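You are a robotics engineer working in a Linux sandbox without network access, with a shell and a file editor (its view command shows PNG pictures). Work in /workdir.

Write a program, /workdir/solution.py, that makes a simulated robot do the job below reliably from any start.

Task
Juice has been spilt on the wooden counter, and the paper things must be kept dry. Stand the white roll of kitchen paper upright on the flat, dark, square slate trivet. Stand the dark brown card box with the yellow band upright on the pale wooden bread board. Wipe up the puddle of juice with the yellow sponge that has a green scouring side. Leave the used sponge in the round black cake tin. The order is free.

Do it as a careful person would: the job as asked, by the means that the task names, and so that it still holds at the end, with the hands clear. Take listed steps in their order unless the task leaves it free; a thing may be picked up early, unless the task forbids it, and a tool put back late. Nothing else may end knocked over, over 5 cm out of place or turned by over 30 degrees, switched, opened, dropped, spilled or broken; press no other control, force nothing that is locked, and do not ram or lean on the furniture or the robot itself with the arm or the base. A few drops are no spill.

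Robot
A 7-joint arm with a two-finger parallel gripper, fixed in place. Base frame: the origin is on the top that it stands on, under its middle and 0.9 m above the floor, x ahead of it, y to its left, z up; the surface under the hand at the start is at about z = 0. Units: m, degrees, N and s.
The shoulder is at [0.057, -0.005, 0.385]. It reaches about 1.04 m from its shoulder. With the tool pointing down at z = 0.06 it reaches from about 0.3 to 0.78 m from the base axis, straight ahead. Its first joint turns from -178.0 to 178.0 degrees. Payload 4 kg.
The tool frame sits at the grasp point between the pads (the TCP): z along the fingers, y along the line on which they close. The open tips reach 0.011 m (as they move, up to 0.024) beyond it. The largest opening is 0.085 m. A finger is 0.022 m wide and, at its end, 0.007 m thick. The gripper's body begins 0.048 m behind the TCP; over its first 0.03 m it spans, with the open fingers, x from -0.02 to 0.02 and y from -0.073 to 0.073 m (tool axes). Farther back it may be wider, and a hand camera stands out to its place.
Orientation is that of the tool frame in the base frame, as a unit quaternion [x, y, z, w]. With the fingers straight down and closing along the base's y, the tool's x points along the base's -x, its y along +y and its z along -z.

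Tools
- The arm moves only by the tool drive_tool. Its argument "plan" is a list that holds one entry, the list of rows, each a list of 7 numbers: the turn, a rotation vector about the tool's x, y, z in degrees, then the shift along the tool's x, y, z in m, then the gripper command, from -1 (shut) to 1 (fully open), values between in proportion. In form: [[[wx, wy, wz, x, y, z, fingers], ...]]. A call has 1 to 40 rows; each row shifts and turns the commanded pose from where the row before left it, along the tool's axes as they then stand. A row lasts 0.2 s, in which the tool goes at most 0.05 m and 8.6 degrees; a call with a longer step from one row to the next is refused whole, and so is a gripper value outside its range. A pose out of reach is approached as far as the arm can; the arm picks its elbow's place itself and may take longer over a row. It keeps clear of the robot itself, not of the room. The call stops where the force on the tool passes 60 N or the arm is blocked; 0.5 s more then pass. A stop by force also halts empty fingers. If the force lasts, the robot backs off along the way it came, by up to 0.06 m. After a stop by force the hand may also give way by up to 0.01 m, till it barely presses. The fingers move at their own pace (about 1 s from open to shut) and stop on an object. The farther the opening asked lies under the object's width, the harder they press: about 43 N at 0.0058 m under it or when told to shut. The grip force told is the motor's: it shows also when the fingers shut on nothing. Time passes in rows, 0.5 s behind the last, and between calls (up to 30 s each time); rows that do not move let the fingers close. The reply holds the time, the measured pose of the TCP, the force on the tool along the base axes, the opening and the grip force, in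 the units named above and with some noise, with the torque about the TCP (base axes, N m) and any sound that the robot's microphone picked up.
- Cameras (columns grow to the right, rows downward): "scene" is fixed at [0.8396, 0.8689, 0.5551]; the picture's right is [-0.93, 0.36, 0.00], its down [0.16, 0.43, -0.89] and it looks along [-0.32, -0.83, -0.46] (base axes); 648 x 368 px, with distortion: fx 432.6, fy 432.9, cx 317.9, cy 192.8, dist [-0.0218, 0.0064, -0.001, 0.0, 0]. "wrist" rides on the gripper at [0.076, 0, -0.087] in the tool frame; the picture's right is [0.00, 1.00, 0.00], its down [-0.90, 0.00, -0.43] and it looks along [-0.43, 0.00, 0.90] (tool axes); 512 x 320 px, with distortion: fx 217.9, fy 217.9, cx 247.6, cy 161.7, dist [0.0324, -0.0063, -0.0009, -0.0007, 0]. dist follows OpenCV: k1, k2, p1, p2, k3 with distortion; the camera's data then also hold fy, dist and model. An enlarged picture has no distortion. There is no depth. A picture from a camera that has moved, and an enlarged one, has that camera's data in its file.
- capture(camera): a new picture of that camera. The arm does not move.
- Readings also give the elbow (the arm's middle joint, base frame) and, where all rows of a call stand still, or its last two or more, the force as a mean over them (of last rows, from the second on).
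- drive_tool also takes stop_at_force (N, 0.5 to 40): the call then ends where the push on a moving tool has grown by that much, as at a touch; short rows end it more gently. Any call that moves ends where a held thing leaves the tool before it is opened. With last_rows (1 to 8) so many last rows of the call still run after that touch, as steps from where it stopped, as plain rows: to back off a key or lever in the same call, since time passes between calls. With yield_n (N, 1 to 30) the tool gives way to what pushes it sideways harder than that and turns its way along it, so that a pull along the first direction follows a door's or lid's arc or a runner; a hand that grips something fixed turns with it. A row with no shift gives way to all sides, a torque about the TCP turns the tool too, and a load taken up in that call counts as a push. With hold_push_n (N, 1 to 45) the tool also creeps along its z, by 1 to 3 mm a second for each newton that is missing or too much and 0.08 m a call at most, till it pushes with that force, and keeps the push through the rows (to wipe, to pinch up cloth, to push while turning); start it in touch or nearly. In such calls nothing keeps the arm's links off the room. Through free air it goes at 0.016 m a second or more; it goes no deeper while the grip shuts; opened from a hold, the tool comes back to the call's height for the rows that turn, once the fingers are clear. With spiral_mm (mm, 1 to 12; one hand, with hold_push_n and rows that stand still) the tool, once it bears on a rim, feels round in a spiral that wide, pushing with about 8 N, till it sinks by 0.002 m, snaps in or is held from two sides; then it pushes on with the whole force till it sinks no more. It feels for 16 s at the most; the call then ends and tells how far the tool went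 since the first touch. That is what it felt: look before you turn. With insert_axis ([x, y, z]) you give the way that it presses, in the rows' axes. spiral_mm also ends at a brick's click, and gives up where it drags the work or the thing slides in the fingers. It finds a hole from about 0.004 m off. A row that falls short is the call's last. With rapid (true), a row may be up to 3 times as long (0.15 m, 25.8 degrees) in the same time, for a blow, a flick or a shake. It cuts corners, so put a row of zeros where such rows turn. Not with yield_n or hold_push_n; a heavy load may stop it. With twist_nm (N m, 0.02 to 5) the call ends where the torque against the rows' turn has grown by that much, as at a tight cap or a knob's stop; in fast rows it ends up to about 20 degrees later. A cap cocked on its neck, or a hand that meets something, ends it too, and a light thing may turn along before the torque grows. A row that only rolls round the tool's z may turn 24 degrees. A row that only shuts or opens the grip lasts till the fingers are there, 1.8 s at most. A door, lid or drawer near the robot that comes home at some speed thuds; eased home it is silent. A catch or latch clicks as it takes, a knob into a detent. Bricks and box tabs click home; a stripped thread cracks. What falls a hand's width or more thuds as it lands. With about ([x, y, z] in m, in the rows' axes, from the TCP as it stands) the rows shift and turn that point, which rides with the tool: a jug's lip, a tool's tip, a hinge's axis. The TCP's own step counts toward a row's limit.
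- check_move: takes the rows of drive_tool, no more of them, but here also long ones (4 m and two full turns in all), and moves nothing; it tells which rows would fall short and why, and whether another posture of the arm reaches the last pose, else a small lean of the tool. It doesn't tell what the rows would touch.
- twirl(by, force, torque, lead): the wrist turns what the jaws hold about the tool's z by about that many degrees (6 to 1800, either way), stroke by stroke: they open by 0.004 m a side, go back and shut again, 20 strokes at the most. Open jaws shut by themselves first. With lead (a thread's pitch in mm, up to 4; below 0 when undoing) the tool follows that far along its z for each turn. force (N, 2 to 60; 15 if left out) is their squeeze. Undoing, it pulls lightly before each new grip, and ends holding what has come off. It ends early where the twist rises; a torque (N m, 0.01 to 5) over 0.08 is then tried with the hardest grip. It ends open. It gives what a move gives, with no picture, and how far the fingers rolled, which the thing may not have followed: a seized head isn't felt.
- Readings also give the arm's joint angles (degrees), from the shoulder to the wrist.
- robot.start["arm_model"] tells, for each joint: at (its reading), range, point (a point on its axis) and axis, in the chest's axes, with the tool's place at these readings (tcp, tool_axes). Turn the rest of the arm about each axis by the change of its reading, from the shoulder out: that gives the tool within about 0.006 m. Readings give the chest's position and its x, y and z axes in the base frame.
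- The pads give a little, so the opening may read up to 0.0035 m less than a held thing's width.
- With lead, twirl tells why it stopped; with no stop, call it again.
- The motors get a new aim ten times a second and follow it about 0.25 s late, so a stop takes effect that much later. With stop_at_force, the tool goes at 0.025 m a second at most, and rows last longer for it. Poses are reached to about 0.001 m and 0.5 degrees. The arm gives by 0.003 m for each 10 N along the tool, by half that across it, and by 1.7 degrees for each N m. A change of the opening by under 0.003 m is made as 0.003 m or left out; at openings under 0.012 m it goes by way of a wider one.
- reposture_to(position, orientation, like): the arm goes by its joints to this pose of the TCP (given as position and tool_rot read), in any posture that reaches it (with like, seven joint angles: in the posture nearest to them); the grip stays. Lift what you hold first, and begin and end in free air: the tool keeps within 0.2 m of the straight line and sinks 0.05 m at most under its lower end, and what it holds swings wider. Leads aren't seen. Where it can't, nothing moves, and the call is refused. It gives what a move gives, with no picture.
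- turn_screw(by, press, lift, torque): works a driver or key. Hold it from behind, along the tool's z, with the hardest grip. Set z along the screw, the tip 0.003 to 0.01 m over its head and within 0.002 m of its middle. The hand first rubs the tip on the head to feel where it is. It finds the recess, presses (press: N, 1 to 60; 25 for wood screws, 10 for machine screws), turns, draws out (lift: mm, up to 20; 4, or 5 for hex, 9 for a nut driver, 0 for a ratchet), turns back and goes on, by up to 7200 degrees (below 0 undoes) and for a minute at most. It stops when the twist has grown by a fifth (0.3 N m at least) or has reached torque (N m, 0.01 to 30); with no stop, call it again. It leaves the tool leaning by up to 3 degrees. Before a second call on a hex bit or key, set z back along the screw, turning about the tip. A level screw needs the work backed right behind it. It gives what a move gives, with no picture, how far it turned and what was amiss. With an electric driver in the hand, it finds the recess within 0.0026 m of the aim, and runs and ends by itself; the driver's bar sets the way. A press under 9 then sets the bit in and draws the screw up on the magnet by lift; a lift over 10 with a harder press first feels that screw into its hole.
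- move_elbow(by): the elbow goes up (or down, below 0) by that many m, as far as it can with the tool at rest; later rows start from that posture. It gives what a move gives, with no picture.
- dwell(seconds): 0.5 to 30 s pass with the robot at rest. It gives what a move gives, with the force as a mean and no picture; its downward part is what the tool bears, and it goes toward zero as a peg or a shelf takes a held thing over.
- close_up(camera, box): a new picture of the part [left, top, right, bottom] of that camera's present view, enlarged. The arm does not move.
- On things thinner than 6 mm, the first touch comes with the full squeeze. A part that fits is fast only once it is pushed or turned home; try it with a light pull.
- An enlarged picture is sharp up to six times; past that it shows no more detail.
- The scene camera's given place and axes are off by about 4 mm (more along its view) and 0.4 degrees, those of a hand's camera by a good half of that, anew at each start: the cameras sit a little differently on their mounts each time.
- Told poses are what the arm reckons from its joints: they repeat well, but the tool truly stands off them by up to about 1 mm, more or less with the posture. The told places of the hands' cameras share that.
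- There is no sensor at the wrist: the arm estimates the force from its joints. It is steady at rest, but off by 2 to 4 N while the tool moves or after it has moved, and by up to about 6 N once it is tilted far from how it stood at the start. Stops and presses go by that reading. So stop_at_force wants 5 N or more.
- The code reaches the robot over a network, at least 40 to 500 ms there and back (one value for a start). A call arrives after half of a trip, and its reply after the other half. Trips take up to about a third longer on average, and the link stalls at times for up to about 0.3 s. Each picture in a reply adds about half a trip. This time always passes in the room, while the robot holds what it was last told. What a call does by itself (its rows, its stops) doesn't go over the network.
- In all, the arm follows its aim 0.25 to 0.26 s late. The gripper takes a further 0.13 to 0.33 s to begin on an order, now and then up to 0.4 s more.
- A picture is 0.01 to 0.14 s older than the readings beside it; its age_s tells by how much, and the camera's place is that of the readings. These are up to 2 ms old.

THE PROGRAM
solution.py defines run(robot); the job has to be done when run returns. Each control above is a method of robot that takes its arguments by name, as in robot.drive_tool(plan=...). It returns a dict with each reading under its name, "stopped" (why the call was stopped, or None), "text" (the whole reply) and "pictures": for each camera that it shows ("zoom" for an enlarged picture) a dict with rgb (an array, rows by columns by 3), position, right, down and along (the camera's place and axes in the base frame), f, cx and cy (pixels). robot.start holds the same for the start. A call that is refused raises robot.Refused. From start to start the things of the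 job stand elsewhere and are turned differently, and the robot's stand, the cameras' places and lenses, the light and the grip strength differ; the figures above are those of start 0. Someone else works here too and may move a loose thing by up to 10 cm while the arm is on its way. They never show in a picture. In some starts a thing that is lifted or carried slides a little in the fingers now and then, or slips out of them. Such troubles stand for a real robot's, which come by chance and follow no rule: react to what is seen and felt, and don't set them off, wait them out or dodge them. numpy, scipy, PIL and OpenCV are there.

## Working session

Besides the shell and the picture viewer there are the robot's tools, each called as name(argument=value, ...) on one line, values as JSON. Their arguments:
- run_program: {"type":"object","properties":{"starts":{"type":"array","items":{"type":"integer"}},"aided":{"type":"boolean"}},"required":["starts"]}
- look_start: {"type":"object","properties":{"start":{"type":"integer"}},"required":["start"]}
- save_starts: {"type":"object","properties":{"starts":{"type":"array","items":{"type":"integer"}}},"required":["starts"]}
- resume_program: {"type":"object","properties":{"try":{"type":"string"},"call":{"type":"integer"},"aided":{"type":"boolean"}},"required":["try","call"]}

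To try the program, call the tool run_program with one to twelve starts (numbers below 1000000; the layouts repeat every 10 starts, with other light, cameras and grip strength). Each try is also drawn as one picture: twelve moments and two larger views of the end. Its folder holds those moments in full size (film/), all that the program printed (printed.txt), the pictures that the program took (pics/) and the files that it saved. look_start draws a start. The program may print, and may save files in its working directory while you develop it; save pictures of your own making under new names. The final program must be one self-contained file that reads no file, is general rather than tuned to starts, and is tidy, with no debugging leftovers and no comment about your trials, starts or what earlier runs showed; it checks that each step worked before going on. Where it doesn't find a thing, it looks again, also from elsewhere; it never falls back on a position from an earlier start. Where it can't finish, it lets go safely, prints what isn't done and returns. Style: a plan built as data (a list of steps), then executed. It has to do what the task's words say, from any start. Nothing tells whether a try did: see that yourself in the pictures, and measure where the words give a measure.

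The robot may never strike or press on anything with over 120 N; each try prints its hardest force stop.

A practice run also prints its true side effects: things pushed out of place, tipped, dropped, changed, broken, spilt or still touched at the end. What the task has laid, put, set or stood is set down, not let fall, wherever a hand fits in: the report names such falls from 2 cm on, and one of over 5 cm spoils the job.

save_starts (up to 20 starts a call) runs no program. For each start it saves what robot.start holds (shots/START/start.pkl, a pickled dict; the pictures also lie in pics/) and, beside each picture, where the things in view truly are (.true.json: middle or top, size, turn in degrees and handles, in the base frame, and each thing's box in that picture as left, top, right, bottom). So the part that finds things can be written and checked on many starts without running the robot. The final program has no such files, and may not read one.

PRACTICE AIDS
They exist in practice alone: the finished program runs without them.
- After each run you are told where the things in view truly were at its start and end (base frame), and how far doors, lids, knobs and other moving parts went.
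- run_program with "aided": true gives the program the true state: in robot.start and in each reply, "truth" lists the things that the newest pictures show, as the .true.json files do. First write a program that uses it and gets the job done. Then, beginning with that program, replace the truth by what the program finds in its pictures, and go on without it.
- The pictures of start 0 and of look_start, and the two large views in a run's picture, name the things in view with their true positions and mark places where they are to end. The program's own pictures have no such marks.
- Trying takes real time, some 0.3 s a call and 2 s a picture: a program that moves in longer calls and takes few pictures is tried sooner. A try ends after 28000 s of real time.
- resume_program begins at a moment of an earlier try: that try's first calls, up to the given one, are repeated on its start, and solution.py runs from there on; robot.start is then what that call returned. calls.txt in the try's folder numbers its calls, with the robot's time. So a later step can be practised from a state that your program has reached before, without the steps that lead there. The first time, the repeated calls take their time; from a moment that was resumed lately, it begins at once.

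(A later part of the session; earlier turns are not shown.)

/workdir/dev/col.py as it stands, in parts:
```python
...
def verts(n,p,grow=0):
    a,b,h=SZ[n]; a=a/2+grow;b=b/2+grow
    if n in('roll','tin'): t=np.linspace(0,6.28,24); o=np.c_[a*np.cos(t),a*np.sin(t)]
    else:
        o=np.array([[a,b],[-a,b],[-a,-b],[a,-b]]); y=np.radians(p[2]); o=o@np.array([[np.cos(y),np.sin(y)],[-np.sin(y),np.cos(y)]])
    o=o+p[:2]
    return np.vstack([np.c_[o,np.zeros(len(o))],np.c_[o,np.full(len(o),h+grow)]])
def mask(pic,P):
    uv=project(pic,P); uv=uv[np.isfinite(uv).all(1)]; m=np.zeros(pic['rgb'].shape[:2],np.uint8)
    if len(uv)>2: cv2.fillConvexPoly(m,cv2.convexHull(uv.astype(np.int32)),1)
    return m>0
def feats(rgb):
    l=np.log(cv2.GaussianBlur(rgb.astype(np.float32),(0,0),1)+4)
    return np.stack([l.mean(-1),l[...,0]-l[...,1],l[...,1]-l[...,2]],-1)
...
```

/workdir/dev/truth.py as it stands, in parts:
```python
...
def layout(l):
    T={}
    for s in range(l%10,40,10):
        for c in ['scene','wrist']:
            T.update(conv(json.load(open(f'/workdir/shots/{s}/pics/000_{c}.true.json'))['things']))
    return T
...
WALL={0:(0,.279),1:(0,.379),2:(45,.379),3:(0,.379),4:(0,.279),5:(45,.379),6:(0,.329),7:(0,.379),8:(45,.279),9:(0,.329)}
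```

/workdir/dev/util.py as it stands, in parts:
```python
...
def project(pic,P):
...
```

```bash
cd /workdir; ls; ls dev runs; cat dev/util.py dev/truth.py dev/col.py dev/kin.py
```

```text
dev
pics
runs
shots
solution.py
start0
dev:
a.png
b.png
col.py
kin.py
m2.py
m3.py
m_scene_0.png
m_scene_10.png
m_wrist_0.png
m_wrist_10.png
mont.py
simple.py
t1.py
tab.py
truth.py
util.py
wall.py

runs:
002_start0
003_start0
003_start5
003_start7
003_start8
003_start9
004_start0
005_start0
006_start0
007_start0
008_start0
009_start0
import pickle,cv2,numpy as np
def project(pic,P):
    d=np.asarray(P,float)-pic['position']
    z=d@pic['along']; z=np.where(z>1e-3,z,np.nan)
    x=d@pic['right']/z; y=d@pic['down']/z
    if 'dist' in pic:
        k1,k2,p1,p2,k3=pic['dist']; r=x*x+y*y
        r=np.where(r<2.6,r,np.nan)
        g=1+r*(k1+r*(k2+r*k3))
        x,y=x*g+2*p1*x*y+p2*(r+2*x*x),y*g+p1*(r+2*y*y)+2*p2*x*y
    return np.stack([pic['f']*x+pic['cx'],pic.get('fy',pic['f'])*y+pic['cy']],-1)
def ortho(pic,z,x0,x1,y0,y1,res):
    X,Y=np.meshgrid(np.arange(x0,x1,res),np.arange(y1,y0,-res))
    uv=np.nan_to_num(project(pic,np.stack([X,Y,X*0+z],-1)),nan=-9).astype(np.float32)
    return cv2.remap(pic['rgb'],uv[...,0],uv[...,1],cv2.INTER_LINEAR)
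def ray(pic,u,v):
    K=np.array([[pic['f'],0,pic['cx']],[0,pic.get('fy',pic['f']),pic['cy']],[0,0,1]])
    x,y=cv2.undistortPoints(np.array([[[u,v]]],float),K,np.array(pic.get('dist',np.zeros(5)))).ravel()
    d=x*pic['right']+y*pic['down']+pic['along']; return d/np.linalg.norm(d)
def tri(obs):
    A=0;b=0
    for pic,u,v in obs:
        d=ray(pic,u,v); M=np.eye(3)-np.outer(d,d); A=A+M; b=b+M@pic['position']
    return np.linalg.solve(A,b)
import json,pickle,numpy as np,cv2
from util import *
NAMES={'kitchen roll':'roll','trivet':'trivet','chicory box':'box','bread board':'board','sponge':'sponge','cake tin':'tin'}
def conv(things):
    o={}
    for t in things:
        if t['name'] in NAMES:
            yaw=t.get('yaw')
            if 'corners' in t:
                c=np.array(t['corners'])[:,:2]; e=[c[1]-c[0],c[2]-c[1]]; e=max(e,key=np.linalg.norm); yaw=np.degrees(np.arctan2(e[1],e[0]))
            o[NAMES[t['name']]]=(t['centre'][0],t['centre'][1],yaw,t['centre'][2],t.get('tilt',0))
    return o
def layout(l):
    T={}
    for s in range(l%10,40,10):
        for c in ['scene','wrist']:
            T.update(conv(json.load(open(f'/workdir/shots/{s}/pics/000_{c}.true.json'))['things']))
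    return T
# wall angle, distance of the wall from the origin
WALL={0:(0,.279),1:(0,.379),2:(45,.379),3:(0,.379),4:(0,.279),5:(45,.379),6:(0,.329),7:(0,.379),8:(45,.279),9:(0,.329)}
import sys; sys.path.insert(0,'dev')
from truth import *
np.set_printoptions(precision=2,suppress=True,linewidth=170)
SZ=dict(roll=(.11,.11,.27),trivet=(.17,.17,.008),box=(.115,.045,.16),board=(.3,.15,.014),sponge=(.09,.06,.032),tin=(.21,.21,.075))
def verts(n,p,grow=0):
    a,b,h=SZ[n]; a=a/2+grow;b=b/2+grow
    if n in('roll','tin'): t=np.linspace(0,6.28,24); o=np.c_[a*np.cos(t),a*np.sin(t)]
    else:
        o=np.array([[a,b],[-a,b],[-a,-b],[a,-b]]); y=np.radians(p[2]); o=o@np.array([[np.cos(y),np.sin(y)],[-np.sin(y),np.cos(y)]])
    o=o+p[:2]
    return np.vstack([np.c_[o,np.zeros(len(o))],np.c_[o,np.full(len(o),h+grow)]])
def mask(pic,P):
    uv=project(pic,P); uv=uv[np.isfinite(uv).all(1)]; m=np.zeros(pic['rgb'].shape[:2],np.uint8)
    if len(uv)>2: cv2.fillConvexPoly(m,cv2.convexHull(uv.astype(np.int32)),1)
    return m>0
def feats(rgb):
    l=np.log(cv2.GaussianBlur(rgb.astype(np.float32),(0,0),1)+4)
    return np.stack([l.mean(-1),l[...,0]-l[...,1],l[...,1]-l[...,2]],-1)
if __name__=='__main__':
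  for cam in ['wrist','scene']:
   for s in range(0,40,1 if cam=='wrist' else 3):
    pic=pickle.load(open(f'shots/{s}/start.pkl','rb'))['pictures'][cam]; T=layout(s); F=feats(pic['rgb'])
    H,W=F.shape[:2]; ok=np.ones((H,W),bool)
    if cam=='wrist': ok[185:]=0
    big={n:mask(pic,verts(n,T[n],0.01)) for n in T}
    out={}
    for n in T:
        m=mask(pic,verts(n,T[n],-0.006))&ok
        for k in T:
            if k!=n and SZ[k][2]>SZ[n][2]: m&=~big[k]
        if n=='sponge': m&=mask(pic,verts(n,T[n],-0.006)[4:]+[0,0,.006])
        if m.sum()>100: out[n]=np.median(F[m],0)
    th,d=WALL[s%10]; c,sn=np.cos(np.radians(th)),np.sin(np.radians(th))
    U,V=np.meshgrid(np.arange(0.2,.8,.01),np.arange(0.03,.5,.01))
    def samp(P):
        uv=project(pic,P); uv=uv[np.isfinite(uv).all(1)].astype(int); uv=uv[(uv[:,0]>=0)&(uv[:,0]<W)&(uv[:,1]>=0)&(uv[:,1]<H)]
        m=np.zeros((H,W),bool); m[uv[:,1],uv[:,0]]=1; m&=ok
        for k in big: m&=~big[k]
        return np.median(F[m],0) if m.sum()>20 else np.full(3,np.nan)
    U=U.ravel();V=V.ravel()
    wood=samp(np.c_[c*U-sn*(V-d),sn*U+c*(V-d),0*U]); wall=samp(np.c_[c*U+sn*d,sn*U-c*d,V*.5]); floor=samp(np.c_[c*U-sn*(V*.5+.56-d),sn*U+c*(V*.5+.56-d),0*U])
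    print(cam[0],s,'wood',wood,'wall',wall-wood,'floor',floor-wood,' '.join(f'{n[:3]} {out[n]-wood}' for n in sorted(out)))
import pickle,numpy as np,sys
from scipy.spatial.transform import Rotation as Rot
class Kin:
    def __init__(s,start):
        m=start['arm_model']; c=np.array(start['chest position']); A=np.array(start['chest axes'])
        s.at=np.radians(m['at']); s.pt=c+np.array(m['point'])@A; s.ax=np.array(m['axis'])@A; s.ax/=np.linalg.norm(s.ax,axis=1)[:,None]
        s.tcp=c+np.array(m['tcp'])@A; s.R=(np.array(m['tool_axes'])@A).T
    def fk(s,q):
        R=np.eye(3);t=np.zeros(3);P=[];Ax=[]
        Ms=Rot.from_rotvec(s.ax*(q-s.at)[:,None]).as_matrix()
        for M,p,a in zip(Ms,s.pt,s.ax):
            P.append(R@p+t);Ax.append(R@a); t=t+R@(p-M@p); R=R@M
        return np.array(P),np.array(Ax),R@s.tcp+t,R@s.R
    def ik(s,q,p,R,lam=0.02):
        for _ in range(30):
            P,A,t,T=s.fk(q); e=np.r_[p-t,Rot.from_matrix(R@T.T).as_rotvec()*0.3]
            if np.abs(e).max()<2e-4: break
            J=np.vstack([np.cross(A,t-P).T,A.T*0.3])
            q=q+J.T@np.linalg.solve(J@J.T+lam**2*np.eye(6),e)
        return q
if __name__=='__main__':
    np.set_printoptions(precision=1,suppress=True,linewidth=150)
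    for run,st in [('003_start0',0),('003_start7',7),('003_start8',8),('003_start5',5)]:
        D=pickle.load(open(f'runs/{run}/survey.pkl','rb')); K=Kin(D['start'])
        V=[v['st'] for v in D['views']]
        print(run, np.round(K.fk(np.zeros(7))[0],4).tolist(),np.round(K.fk(np.zeros(7))[1],2).tolist(),np.round(K.fk(np.zeros(7))[3],2).tolist())
        for a,b in zip(V[1:],V[2:]):
            q=np.radians(a['joint angles']); p0=np.array(a['position']);p1=np.array(b['position']);R0=Rot.from_quat(a['tool_rot']);R1=Rot.from_quat(b['tool_rot'])
            for t in np.linspace(0,1,15): q=K.ik(q,p0+t*(p1-p0),(R0*Rot.from_rotvec(t*(R0.inv()*R1).as_rotvec())).as_matrix())
            print(np.degrees(q),np.array(b['joint angles']),(K.fk(np.radians(b['joint angles']))[2]-p1)*1000)
```

```bash
cd /workdir; cat dev/wall.py dev/simple.py; cat solution.py | tail -60; cat dev/m3.py
```

```text
import sys; sys.path.insert(0,'dev')
from truth import *
from col import feats
import time
def find_wall(pics,wts):
    step=0.01
    X,Y=np.meshgrid(np.arange(-0.2,1.2,step),np.arange(-1.1,1.1,step)); P=np.c_[X.ravel(),Y.ravel(),np.zeros(X.size)]
    P=P[np.hypot(P[:,0],P[:,1])<1.15]
    wood=np.zeros(len(P));pale=wood*0;floor=wood*0
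    for pic,w in zip(pics,wts):
        F=feats(pic['rgb']); H,W=F.shape[:2]; uv=np.nan_to_num(project(pic,P),nan=-9).round().astype(int)
        ok=(uv[:,0]>=0)&(uv[:,0]<W)&(uv[:,1]>=0)&(uv[:,1]<H); L,a,b=F[uv[ok,1],uv[ok,0]].T
        warm=(a+b>0.55)&(L>3.3)
        wood[ok]+=w*(warm&(a>0.72*b)); floor[ok]+=w*(warm&(a<0.62*b)&(a>0)); pale[ok]+=w*((a+b<0.45)&(L>4.2))
    best=(-1e9,)
    for ang in np.arange(0,360,1.0):
        n=np.array([np.cos(np.radians(ang)),np.sin(np.radians(ang))])
        i=np.round((P[:,:2]@n+1.2)/step).astype(int)
        behind=np.cumsum(np.bincount(i,pale-3*wood-3*floor,241)); ahead=np.cumsum(np.bincount(i,floor-wood,241)[::-1])[::-1]
        k=50+np.argmax(behind[50:105]); j=130+np.argmax(ahead[130:190])
        if behind[k]+ahead[j]>best[0]: best=(behind[k]+ahead[j],ang,1.2-(k+.5)*step,(j-.5)*step-1.2)
    return best
if __name__=='__main__':
  for s in range(40):
    d=pickle.load(open(f'shots/{s}/start.pkl','rb')); t=time.time(); o=''
    for w in [(1,1),(0,1),(1,0)]:
        b=find_wall(list(d['pictures'].values()),w)
        o+='| %6.0f %5.0f %6.3f %.3f'%(b[0],b[1]-90-WALL[s%10][0],b[2]-WALL[s%10][1],b[3]+b[2])
    print('%2d'%s,o,'%.1fs'%(time.time()-t))
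import numpy as np, pickle, time
from scipy.spatial.transform import Rotation as Rot
def Rz(a): return Rot.from_euler('z',a,degrees=True)
DOWN=Rot.from_euler('x',180,degrees=True)   # tool x along +x
def ori(yaw,tilt=0):
    return Rz(yaw)*Rot.from_euler('y',-tilt,degrees=True)*DOWN
class A:
    def __init__(s,robot): s.r=robot; s.st=robot.start; s.g=1; s.out=[]
    def show(s,n=''):
        t=s.st
        print(n,t['clock'],t['position'],t['joint angles'],'F',t['contact_force'],t.get('mean force'),'T',t['torque'],'op',t['opening'],t['grip_force'],t['stopped'],[l for l in t['text'].split('\n') if l.split(':')[0] not in ('clock','position','tool_rot','contact_force','mean force','torque','opening','grip_force','joint angles','elbow','chest position','chest axes') and 'joints allow' not in l])
    def go(s,*wps,step=0.04,**kw):
        p=np.array(s.st['position']); R=Rot.from_quat(s.st['tool_rot']); rows=[]
        for q,Q in wps:
            q=np.array(q,float); rv=(R.inv()*Q).as_rotvec()
            n=int(max(1,np.ceil(np.linalg.norm(q-p)/step),np.ceil(np.degrees(np.linalg.norm(rv))/8)))
            d=(q-p)/n
            for i in range(n):
                rows.append([*map(float,np.degrees(rv/n)),*map(float,R.inv().apply(d)),s.g]); R=R*Rot.from_rotvec(rv/n)
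            p=q
        for i in range(0,len(rows),40):
            s.st=s.r.drive_tool(plan=[rows[i:i+40]],**kw)
            if s.st['stopped']: break
        s.show('go %s'%np.round(p,3))
    def grip(s,w):
        s.g=float(np.clip(w/0.0425-1,-1,1)); s.st=s.r.drive_tool(plan=[[[0,0,0,0,0,0,s.g]]]); s.show('grip %.3f'%w)
    def snap(s,n='',cam='wrist',box=None):
        r=s.r.capture(camera=cam) if box is None else s.r.close_up(camera=cam,box=box)
        s.out.append(dict(name=n,pic=list(r['pictures'].values())[0],truth=r.get('truth'),st={k:v for k,v in s.st.items() if k not in('pictures','truth')}))
        print('snap',n,[(t['name'],t['centre'],t.get('yaw'),t.get('tilt')) for t in r.get('truth',[]) if t['name'] in('kitchen roll','chicory box','sponge')])
        pickle.dump(dict(views=s.out),open('survey.pkl','wb'))
import numpy as np, pickle, time
from scipy.spatial.transform import Rotation as Rot
def Rz(a): return Rot.from_euler('z',a,degrees=True)
DOWN=Rot.from_euler('x',180,degrees=True)   # tool x along +x
def ori(yaw,tilt=0):
    return Rz(yaw)*Rot.from_euler('y',-tilt,degrees=True)*DOWN
class A:
    def __init__(s,robot): s.r=robot; s.st=robot.start; s.g=1; s.out=[]
    def show(s,n=''):
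        t=s.st
        print(n,t['clock'],t['position'],t['joint angles'],'F',t['contact_force'],t.get('mean force'),'T',t['torque'],'op',t['opening'],t['grip_force'],t['stopped'],[l for l in t['text'].split('\n') if l.split(':')[0] not in ('clock','position','tool_rot','contact_force','mean force','torque','opening','grip_force','joint angles','elbow','chest position','chest axes') and 'joints allow' not in l])
    def go(s,*wps,step=0.04,**kw):
        p=np.array(s.st['position']); R=Rot.from_quat(s.st['tool_rot']); rows=[]
        for q,Q in wps:
            q=np.array(q,float); rv=(R.inv()*Q).as_rotvec()
            n=int(max(1,np.ceil(np.linalg.norm(q-p)/step),np.ceil(np.degrees(np.linalg.norm(rv))/8)))
            d=(q-p)/n
            for i in range(n):
                rows.append([*map(float,np.degrees(rv/n)),*map(float,R.inv().apply(d)),s.g]); R=R*Rot.from_rotvec(rv/n)
            p=q
        for i in range(0,len(rows),40):
            s.st=s.r.drive_tool(plan=[rows[i:i+40]],**kw)
            if s.st['stopped']: break
        s.show('go %s'%np.round(p,3))
    def grip(s,w):
        s.g=float(np.clip(w/0.0425-1,-1,1)); s.st=s.r.drive_tool(plan=[[[0,0,0,0,0,0,s.g]]]); s.show('grip %.3f'%w)
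    def snap(s,n='',cam='wrist',box=None):
        r=s.r.capture(camera=cam) if box is None else s.r.close_up(camera=cam,box=box)
        s.out.append(dict(name=n,pic=list(r['pictures'].values())[0],truth=r.get('truth'),st={k:v for k,v in s.st.items() if k not in('pictures','truth')}))
        print('snap',n,[(t['name'],t['centre'],t.get('yaw'),t.get('tilt')) for t in r.get('truth',[]) if t['name'] in('kitchen roll','chicory box','sponge')])
        pickle.dump(dict(views=s.out),open('survey.pkl','wb'))
def tr(a,n='chicory box'): print('     ',[(t['centre'],t.get('yaw'),t.get('tilt'),t.get('corners')) for t in a.st.get('truth',[]) if t['name']==n])
def run(robot):
    a=A(robot); a.g=0.075/0.0425-1
    R=ori(89)
    a.go(((0.253,0.151,0.27),R)); a.snap('prebox')
    a.go(((0.253,0.151,0.19),R),((0.253,0.151,0.132),R),step=0.02)
    a.grip(0); tr(a)
    a.go(((0.253,0.151,0.152),R),step=0.01); tr(a); a.snap('heldbox')
    a.go(((0.253,0.02,0.152),R),((0.36,0.0,0.152),ori(20)),((0.54,0.0,0.152),ori(0)),step=0.03); tr(a)
    a.go(((0.54,0.0,0.129),ori(0)),step=0.004,stop_at_force=6); tr(a)
    a.grip(0.075); tr(a)
    R=ori(0,45); g=np.array([0.54-0.031,0,0.134]); z=R.apply([0,0,1])
    a.go(((0.54,0,0.22),ori(0)),(g-0.12*z,R)); a.snap('pretilt')
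    a.go((g,R),step=0.02); a.grip(0); tr(a)
    a.go((g+[0,0,0.035],R),step=0.01); tr(a); a.snap('heldtilt'); a.snap('s','scene',[200,100,420,260])
    R2=ori(0,45); g2=np.array([0.776-0.031,0.165,0.134+0.014])
    a.go(((0.60,0.15,0.169),R),(g2+[0,0,0.021],R2),step=0.03); tr(a); a.snap('overboard')
    a.go((g2-[0,0,0.003],R2),step=0.004,stop_at_force=6); tr(a)
    a.grip(0.075); tr(a)
    a.go((g2-0.1*z,R2),step=0.02); tr(a); a.snap('after')
    R=ori(110)
    a.go(((0.5,0.133,0.25),ori(60)),((0.341,0.133,0.15),R)); a.grip(0.082); a.snap('presponge')
    a.go(((0.341,0.133,0.06),R),((0.341,0.133,0.027),R),step=0.015); tr(a,'sponge')
    a.grip(0.05); tr(a,'sponge'); a.snap('gripsponge')
    a.go(((0.341,0.133,0.045),R),step=0.015); tr(a,'sponge');a.snap('s','scene',[360,180,450,260])
import pickle,cv2,numpy as np,sys
D=pickle.load(open(sys.argv[1]+'/survey.pkl','rb'))
ims=[]
for v in D['views']:
    im=v['pic']['rgb'][:,:,::-1].copy(); s=min(640/im.shape[1],400/im.shape[0]); im=cv2.resize(im,None,fx=s,fy=s)
    c=np.zeros((400,640,3),np.uint8); c[:im.shape[0],:im.shape[1]]=im[:400,:640]
    cv2.putText(c,v['name'],(5,395),0,0.6,(0,255,0),1); ims.append(c)
while len(ims)%3: ims.append(ims[0]*0)
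cv2.imwrite('dev/a.png',np.vstack([np.hstack(ims[i:i+3]) for i in range(0,len(ims),3)]))
```

View /workdir/start0/pics/000_scene.png

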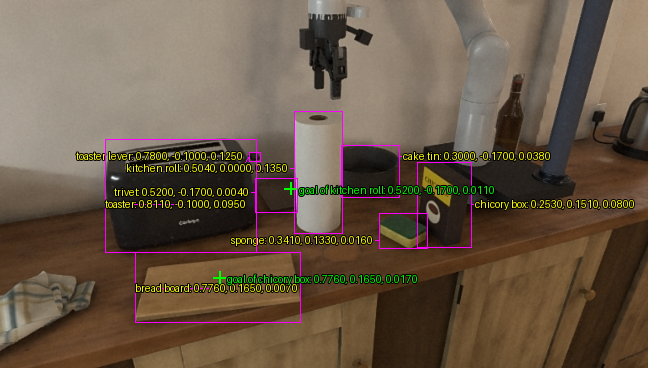

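```bash
cd /workdir; python dev/m3.py runs/003_start8; cp dev/a.png dev/b.png; python dev/m3.py runs/003_start0; python - <<'E'
import sys; sys.path.insert(0,'dev')
from truth import *
for l in range(10):
    T=layout(l); print(l,WALL[l],{k:tuple(round(x,3) if x is not None else None for x in v[:3]) for k,v in sorted(T.items())})
    d=pickle.load(open(f'shots/{l}/start.pkl','rb')); print('    ',d['position'],d['tool_rot'],d['joint angles'])
E
```

```text
0 (0, 0.279) {'board': (0.776, 0.165, 169.0), 'box': (0.253, 0.151, 89.0), 'roll': (0.504, 0.0, 180.0), 'sponge': (0.341, 0.133, np.float64(109.654)), 'tin': (0.3, -0.17, -180.0), 'trivet': (0.52, -0.17, 180.0)}
     [0.4962, 0.029, 0.3404] [0.0, 1.0, 0.0, 0.0] [-30.6, 30.1, -52.9, 91.8, 25.1, 70.7, 152.9]
1 (0, 0.379) {'board': (0.951, 0.072, -179.0), 'box': (0.459, -0.131, 92.0), 'roll': (0.573, -0.092, -160.0), 'sponge': (0.435, 0.08, np.float64(3.857)), 'tin': (0.284, -0.139, 2.0), 'trivet': (0.62, -0.27, 180.0)}
     [0.539, 0.067, 0.3059] [0.0, 1.0, 0.0, 0.0] [-24.2, 40.5, -56.7, 86.2, 34.8, 72.2, 143.1]
2 (45, 0.379) {'board': (0.676, 0.675, -138.0), 'box': (0.296, 0.225, -57.0), 'roll': (0.568, 0.427, -135.0), 'sponge': (0.426, 0.34, np.float64(116.281)), 'tin': (0.379, -0.003, -128.0), 'trivet': (0.7, 0.318, -135.0)}
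     [0.3758, -0.0202, 0.3223] [0.0, 1.0, 0.0, 0.002] [-125.0, -44.4, -76.2, 114.4, -43.5, 81.7, -118.3]
3 (0, 0.379) {'board': (0.922, 0.056, -21.0), 'box': (0.45, 0.049, 46.0), 'roll': (0.604, -0.1, 180.0), 'sponge': (0.29, 0.059, np.float64(86.186)), 'tin': (0.259, -0.206, 119.0), 'trivet': (0.559, -0.284, -172.0)}
     [0.52, -0.0773, 0.3355] [0.001, 1.0, 0.0, 0.0] [19.7, 29.2, 45.8, 89.1, -21.7, 71.0, -150.5]
4 (0, 0.279) {'board': (0.862, 0.135, -27.0), 'box': (0.344, 0.025, 142.0), 'roll': (0.537, -0.005, 11.0), 'sponge': (0.413, 0.16, np.float64(38.66)), 'tin': (0.35, -0.17, -180.0), 'trivet': (0.57, -0.17, 180.0)}
     [0.4406, 0.156, 0.2934] [0.0, 1.0, 0.001, 0.0] [-9.1, 27.6, -44.6, 101.9, 22.1, 59.6, 136.3]
5 (45, 0.379) {'board': (0.606, 0.722, -142.0), 'box': (0.571, 0.156, -13.0), 'roll': (0.595, 0.441, -47.0), 'sponge': (0.169, 0.236, np.float64(165.192)), 'tin': (0.402, 0.055, 126.0), 'trivet': (0.711, 0.32, 144.0)}
     [0.3748, -0.0375, 0.3771] [0.001, 1.0, 0.0, 0.002] [-125.4, -40.7, -71.6, 107.3, -38.4, 88.2, -119.7]
6 (0, 0.329) {'board': (0.846, 0.094, 157.0), 'box': (0.297, -0.024, -94.0), 'roll': (0.604, -0.05, 180.0), 'sponge': (0.41, 0.01, np.float64(53.13)), 'tin': (0.4, -0.22, 180.0), 'trivet': (0.642, -0.218, 93.0)}
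     [0.4757, 0.2635, 0.3662] [0.0, 1.0, 0.0, 0.001] [21.6, 28.0, -17.4, 78.5, 8.4, 74.8, 140.8]
7 (0, 0.379) {'board': (1.037, 0.061, -12.0), 'box': (0.319, -0.067, 117.0), 'roll': (0.704, -0.1, 180.0), 'sponge': (0.453, -0.066, np.float64(70.346)), 'tin': (0.5, -0.27, 180.0), 'trivet': (0.72, -0.27, 180.0)}
     [0.4709, 0.2712, 0.3273] [0.001, 1.0, 0.0, 0.0] [18.9, 30.7, -23.4, 82.8, 12.5, 69.1, 136.2]
8 (45, 0.279) {'board': (0.528, 0.797, -139.0), 'box': (0.245, 0.388, -56.0), 'roll': (0.414, 0.44, 137.0), 'sponge': (0.079, 0.264, np.float64(65.714)), 'tin': (0.403, 0.163, -135.0), 'trivet': (0.559, 0.318, -135.0)}
     [0.4236, 0.3077, 0.3588] [-0.001, 1.0, -0.001, 0.0] [32.1, 25.8, -12.3, 82.7, 5.6, 72.2, 135.1]
9 (0, 0.329) {'board': (0.97, 0.104, -180.0), 'box': (0.52, -0.245, 121.0), 'roll': (0.63, -0.037, 6.0), 'sponge': (0.399, 0.162, np.float64(147.724)), 'tin': (0.333, -0.126, 2.0), 'trivet': (0.67, -0.22, 180.0)}
     [0.3003, -0.2272, 0.2992] [-0.001, 1.0, -0.001, 0.001] [-38.1, 10.7, 6.5, 116.4, -1.5, 52.9, -134.6]
```

View /workdir/dev/a.png

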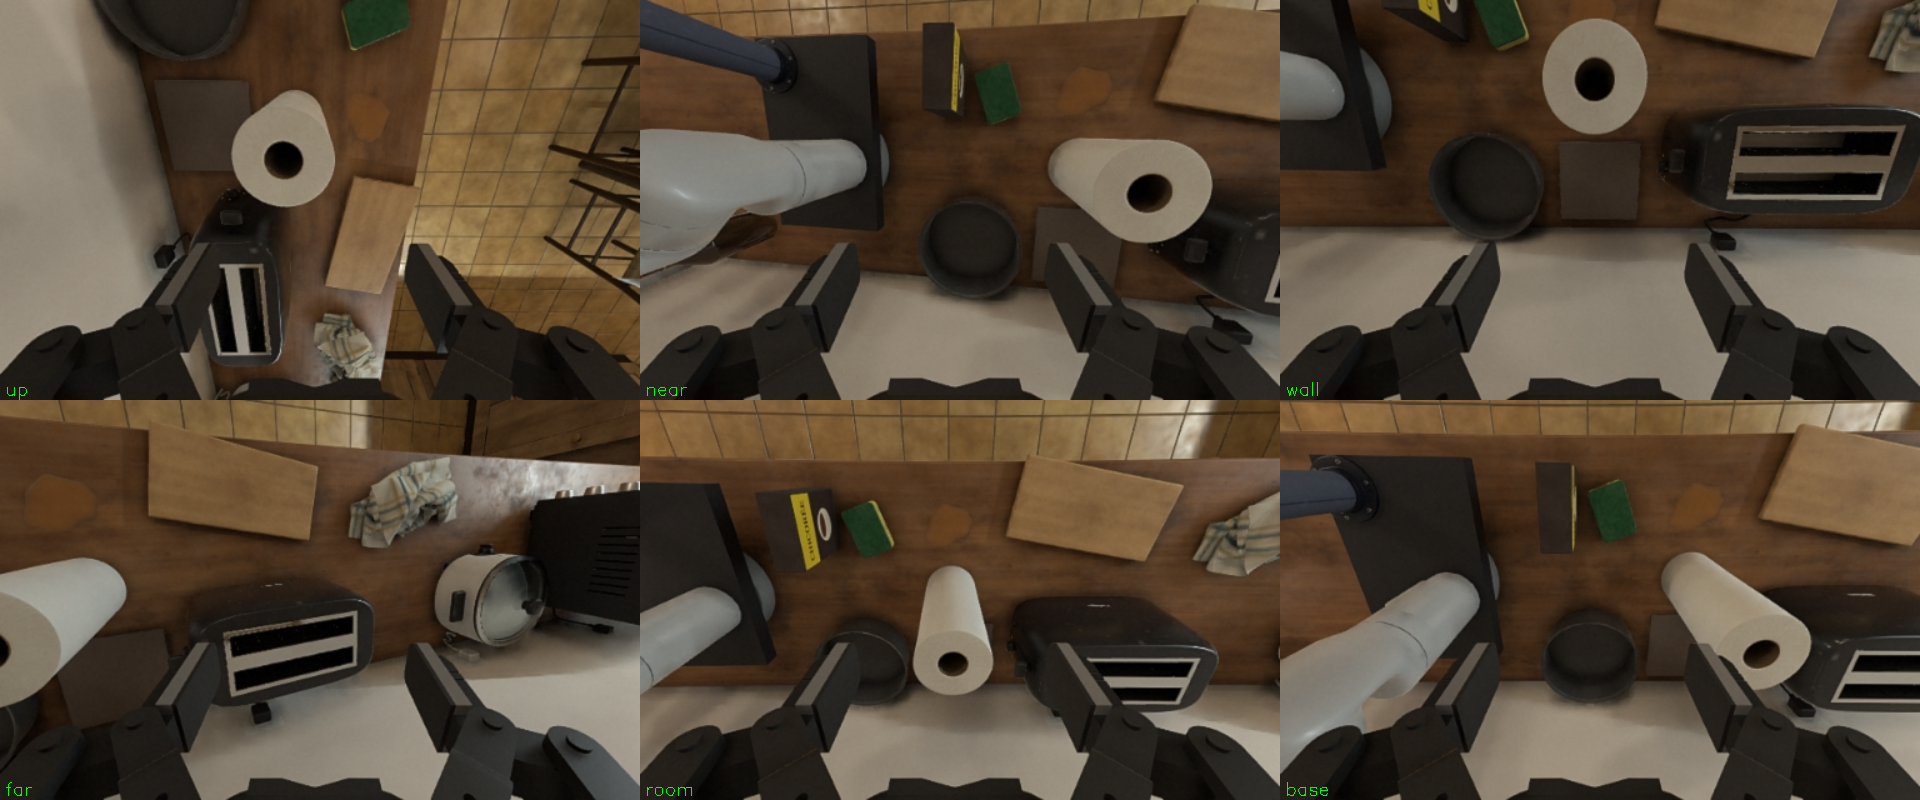

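View /workdir/dev/b.png

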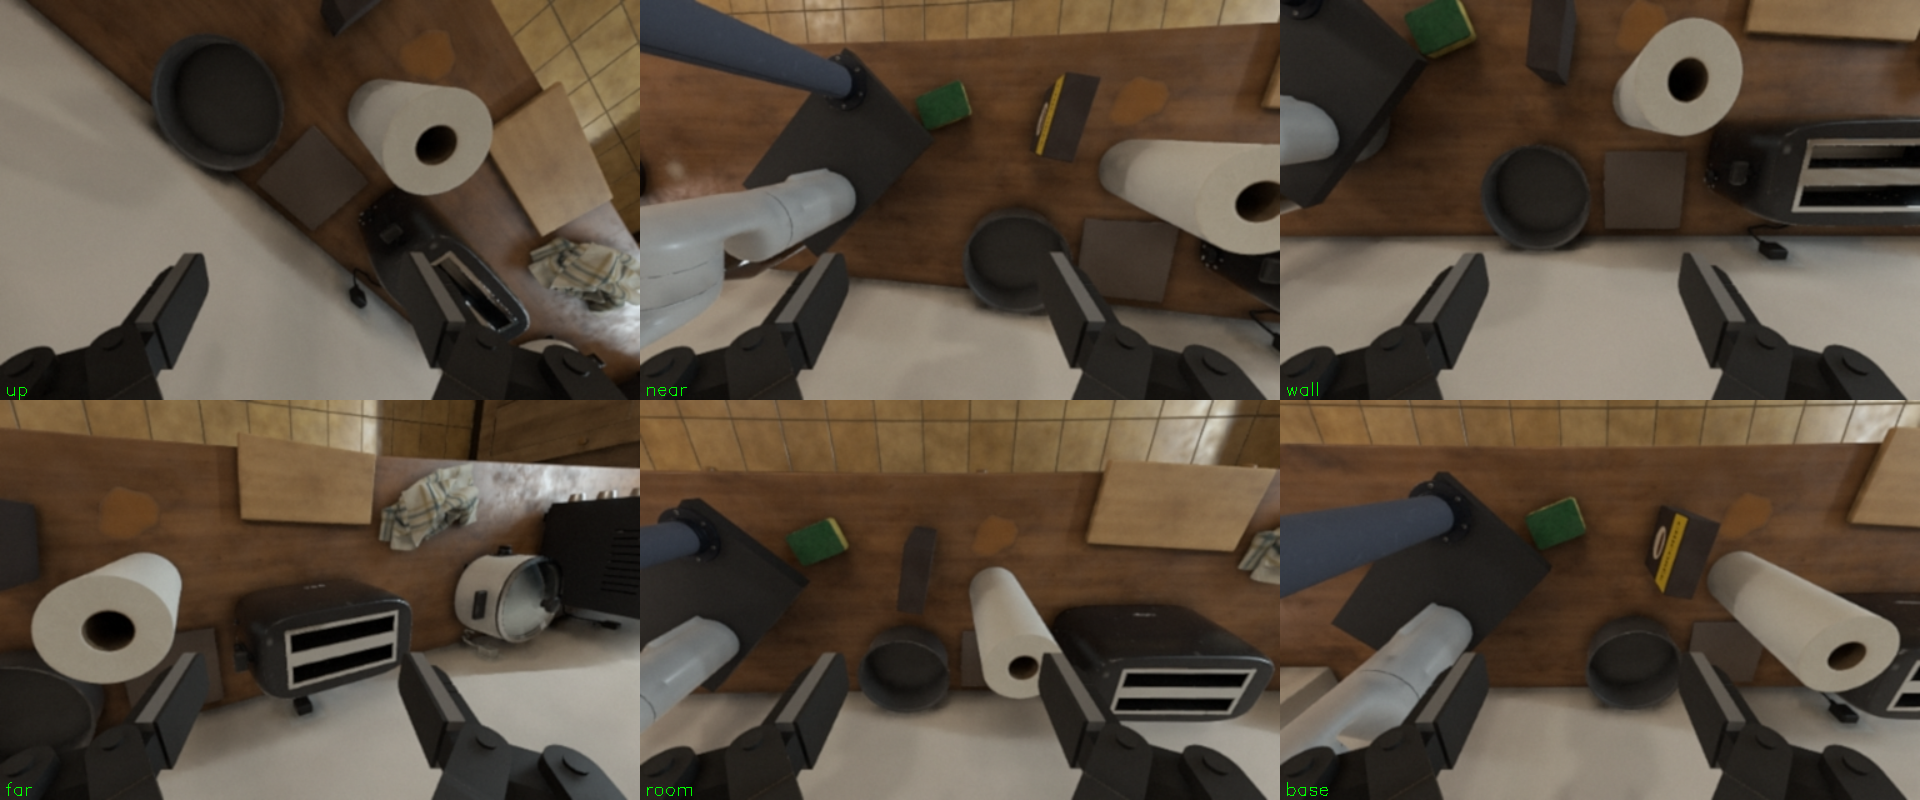

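```bash
cd /workdir; cat > dev/t2.py <<'E'
import sys; sys.path.insert(0,'dev')
from col import *
import glob
for r in sorted(glob.glob('runs/003_*')):
    s=int(r.split('start')[1]); D=pickle.load(open(r+'/survey.pkl','rb')); T=layout(s)
    th,d=WALL[s%10]; c,sn=np.cos(np.radians(th)),np.sin(np.radians(th))
    pc=np.array(T['roll'][:2])+0.14*np.array([-sn,c])
    for v in D['views']:
        pic=v['pic']; F=feats(pic['rgb']); H,W=F.shape[:2]
        ok=np.ones((H,W),bool); ok[185:]=0
        big={n:mask(pic,verts(n,T[n],0.01)) for n in T}
        def samp(P):
            uv=project(pic,P); uv=uv[np.isfinite(uv).all(1)].astype(int); uv=uv[(uv[:,0]>=0)&(uv[:,0]<W)&(uv[:,1]>=0)&(uv[:,1]<H)]
            m=np.zeros((H,W),bool); m[uv[:,1],uv[:,0]]=1; m&=ok
            for k in big: m&=~big[k]
            return F[m] if m.sum()>20 else np.full((3,3),np.nan)
        U,V=np.meshgrid(np.arange(0.2,.8,.005),np.arange(0.03,.5,.005));U=U.ravel();V=V.ravel()
        wood=samp(np.c_[c*U-sn*(V-d),sn*U+c*(V-d),0*U]); w=np.median(wood,0)
        g=np.mgrid[-.02:.02:.002,-.02:.02:.002].reshape(2,-1).T
        p=samp(np.c_[g+pc,np.zeros(len(g))])
        t=np.linspace(0,6.28,200); ring=samp(np.c_[pc[0]+.08*np.cos(t),pc[1]+.08*np.sin(t),0*t])
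        print(s,'%6s'%v['name'],'wood',w,'puddle',np.median(p,0)-w,p.std(0),'ring',np.median(ring,0)-w,ring.std(0))
E
python dev/t2.py; python - <<'E'
import pickle
d=pickle.load(open('/workdir/shots/0/start.pkl','rb')); print(d['arm_model']); print(d['text'])
import json; print(json.load(open('/workdir/shots/0/pics/000_scene.true.json')))
E
```

```text
0     up wood [3.96 0.38 0.48] puddle [0.21 0.06 0.18] [0.01 0.01 0.02] ring [ 0.16 -0.   -0.01] [0.05 0.01 0.03]
0   near wood [3.91 0.39 0.49] puddle [0.18 0.05 0.18] [0.02 0.01 0.01] ring [ 0.13 -0.01 -0.02] [0.05 0.01 0.03]
0   wall wood [3.69 0.37 0.47] puddle [nan nan nan] [nan nan nan] ring [ 0.34 -0.    0.01] [0.06 0.01 0.03]
0    far wood [3.94 0.37 0.47] puddle [0.1  0.07 0.21] [0.01 0.01 0.01] ring [0.05 0.01 0.01] [0.07 0.01 0.02]
0   room wood [3.96 0.38 0.49] puddle [0.18 0.05 0.18] [0.02 0.01 0.02] ring [ 0.12 -0.   -0.  ] [0.06 0.01 0.03]
0   base wood [4.05 0.38 0.47] puddle [0.12 0.06 0.2 ] [0.01 0.01 0.02] ring [ 0.08 -0.01 -0.02] [0.05 0.01 0.03]
5     up wood [3.98 0.4  0.43] puddle [ 0.21 -0.04 -0.01] [0.13 0.07 0.12] ring [ 0.21 -0.1  -0.19] [0.12 0.04 0.06]
5   near wood [3.99 0.42 0.48] puddle [0.16 0.01 0.09] [0.05 0.03 0.08] ring [ 0.14 -0.05 -0.11] [0.11 0.03 0.07]
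5   wall wood [3.88 0.43 0.5 ] puddle [0.18 0.02 0.12] [0.05 0.03 0.08] ring [ 0.17 -0.03 -0.06] [0.1  0.02 0.03]
5    far wood [3.96 0.43 0.5 ] puddle [0.06 0.03 0.15] [0.05 0.03 0.08] ring [ 0.02 -0.01 -0.02] [0.09 0.02 0.03]
5   room wood [3.99 0.43 0.49] puddle [0.12 0.03 0.14] [0.05 0.02 0.08] ring [ 0.09 -0.02 -0.04] [0.09 0.02 0.04]
5   base wood [3.89 0.43 0.5 ] puddle [0.13 0.02 0.14] [0.05 0.02 0.08] ring [ 0.1  -0.02 -0.04] [0.09 0.02 0.05]
7     up wood [4.09 0.47 0.52] puddle [0.11 0.04 0.15] [0.01 0.01 0.02] ring [ 0.07 -0.03 -0.05] [0.04 0.01 0.02]
7   near wood [4.15 0.46 0.5 ] puddle [0.14 0.03 0.14] [0.01 0.01 0.02] ring [ 0.17 -0.06 -0.11] [0.07 0.03 0.05]
7   wall wood [4.16 0.46 0.5 ] puddle [0.2  0.04 0.16] [0.01 0.01 0.02] ring [ 0.21 -0.02 -0.04] [0.05 0.02 0.04]
7    far wood [4.18 0.46 0.51] puddle [0.05 0.05 0.18] [0.01 0.   0.01] ring [ 0.01 -0.01 -0.02] [0.06 0.01 0.03]
7   room wood [4.18 0.46 0.51] puddle [0.11 0.04 0.16] [0.01 0.01 0.02] ring [ 0.08 -0.02 -0.04] [0.06 0.01 0.03]
7   base wood [4.17 0.46 0.49] puddle [0.13 0.03 0.13] [0.02 0.01 0.02] ring [ 0.16 -0.06 -0.11] [0.06 0.03 0.06]
8     up wood [3.78 0.38 0.46] puddle [0.3  0.03 0.16] [0.04 0.03 0.08] ring [ 0.26 -0.03 -0.03] [0.07 0.01 0.02]
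8   near wood [3.99 0.38 0.45] puddle [0.22 0.03 0.16] [0.04 0.03 0.08] ring [ 0.21 -0.04 -0.07] [0.09 0.02 0.04]
8   wall wood [3.86 0.38 0.46] puddle [0.32 0.03 0.15] [0.04 0.02 0.06] ring [ 0.25 -0.03 -0.04] [0.06 0.01 0.02]
8    far wood [4.07 0.36 0.44] puddle [0.09 0.06 0.19] [0.05 0.03 0.08] ring [0.02 0.   0.01] [0.08 0.02 0.03]
8   room wood [4.   0.38 0.45] puddle [0.16 0.04 0.17] [0.05 0.02 0.07] ring [ 0.09 -0.02 -0.02] [0.08 0.01 0.03]
8   base wood [4.01 0.38 0.44] puddle [0.18 0.03 0.16] [0.04 0.02 0.08] ring [ 0.17 -0.04 -0.08] [0.08 0.02 0.04]
9     up wood [4.08 0.39 0.43] puddle [nan nan nan] [nan nan nan] ring [ 0.2  -0.02 -0.05] [0.04 0.01 0.03]
9   near wood [4.15 0.4  0.45] puddle [0.11 0.03 0.14] [0.03 0.02 0.06] ring [ 0.11 -0.03 -0.07] [0.06 0.02 0.05]
9   wall wood [4.11 0.4  0.46] puddle [0.18 0.03 0.15] [0.03 0.02 0.06] ring [ 0.17 -0.   -0.01] [0.04 0.01 0.02]
9    far wood [4.18 0.39 0.46] puddle [0.03 0.05 0.16] [0.03 0.02 0.06] ring [-0.01 -0.   -0.01] [0.06 0.01 0.02]
9   room wood [4.17 0.4  0.46] puddle [0.1  0.03 0.14] [0.03 0.02 0.05] ring [ 0.07 -0.02 -0.02] [0.06 0.01 0.02]
9   base wood [4.13 0.4  0.45] puddle [0.1  0.03 0.13] [0.03 0.02 0.06] ring [ 0.11 -0.03 -0.07] [0.05 0.02 0.05]
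{'at': [-30.55, 30.13, -52.9, 91.85, 25.09, 70.7, 152.92], 'range': [[-175.0, 175.0], [-126.0, 126.0], [-175.0, 175.0], [2.0, 145.0], [-175.0, 175.0], [-117.0, 117.0], [-175.0, 175.0]], 'point': [[0.06, 0.0, -0.1283], [0.0573, -0.0046, 0.0], [0.145, -0.0638, 0.182], [0.2341, -0.1119, 0.3665], [0.4074, -0.0168, 0.3001], [0.4963, 0.0288, 0.2651], [0.4962, 0.029, 0.0977]], 'axis': [[0.0, 0.0, 1.0], [0.5083, 0.8612, 0.0], [-0.4323, 0.2552, -0.8649], [-0.2874, 0.8701, 0.4004], [-0.8403, -0.4297, 0.3306], [-0.4552, 0.8904, 0.0001], [0.0001, -0.0001, 1.0]], 'slides': [False, False, False, False, False, False, False], 'tcp': [0.4962, 0.029, -0.0444], 'tool_axes': [[-1.0, -0.0001, 0.0001], [-0.0001, 1.0, 0.0001], [-0.0001, 0.0001, -1.0]]}
clock: 0.0
position: [0.4962, 0.029, 0.3404]
tool_rot: [0.0, 1.0, 0.0, 0.0]
contact_force: [0.0, 0.0, 0.0]
torque: [0.0, 0.0, 0.0]
opening: 0.085
grip_force: 0.0
joint angles: [-30.6, 30.1, -52.9, 91.8, 25.1, 70.7, 152.9]
elbow: [0.234, -0.1119, 0.7509]
chest position: [0.0001, 0.0001, 0.3848]
chest axes: [[1.0, 0.0, 0.0], [0.0, 1.0, 0.0], [0.0, 0.0, 1.0]]
{'time_s': 0.0, 'things': [{'name': 'kitchen roll', 'centre': [0.504, 0.0, 0.135], 'size': [0.11, 0.11, 0.27], 'yaw': 180.0, 'tilt': 0, 'foot_top_z': [0.0, 0.27], 'box': [294, 111, 342, 233]}, {'name': 'trivet', 'centre': [0.52, -0.17, 0.004], 'size': [0.17, 0.17, 0.008], 'yaw': 180.0, 'tilt': 0, 'foot_top_z': [0.0, 0.008], 'box': [255, 178, 297, 212]}, {'name': 'chicory box', 'centre': [0.253, 0.151, 0.08], 'size': [0.115, 0.045, 0.16], 'yaw': 89.0, 'tilt': 0, 'foot_top_z': [0.0, 0.16], 'box': [417, 162, 471, 247]}, {'name': 'bread board', 'centre': [0.776, 0.165, 0.007], 'size': [0.3, 0.15, 0.014], 'yaw': 169.0, 'tilt': 0, 'foot_top_z': [0.0, 0.014], 'box': [135, 252, 300, 322]}, {'name': 'sponge',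 'centre': [0.341, 0.133, 0.016], 'corners': [[0.328, 0.081, 0.029], [0.384, 0.101, 0.003], [0.354, 0.185, 0.003], [0.298, 0.165, 0.017]], 'top_z': 0.032, 'box': [379, 213, 427, 248]}, {'name': 'cake tin', 'centre': [0.3, -0.17, 0.038], 'size': [0.21, 0.207, 0.075], 'yaw': -180.0, 'tilt': 0, 'foot_top_z': [0.0, 0.075], 'box': [341, 145, 399, 197]}, {'name': 'toaster lever', 'centre': [0.78, -0.1, 0.125], 'handles': [[0.631, -0.1, 0.163]], 'moves': 'slides', 'axis': [0.0, 0.0, -1.0], 'now': -0.0, 'shut_open': [0.0, 0.076], 'box': [249, 152, 260, 161]}, {'name': 'toaster', 'centre': [0.811, -0.1, 0.095], 'size': [0.17, 0.33, 0.19], 'yaw': -90.0, 'tilt': 0, 'foot_top_z': [0.0, 0.19], 'box': [105, 139, 256, 252]}]}
```

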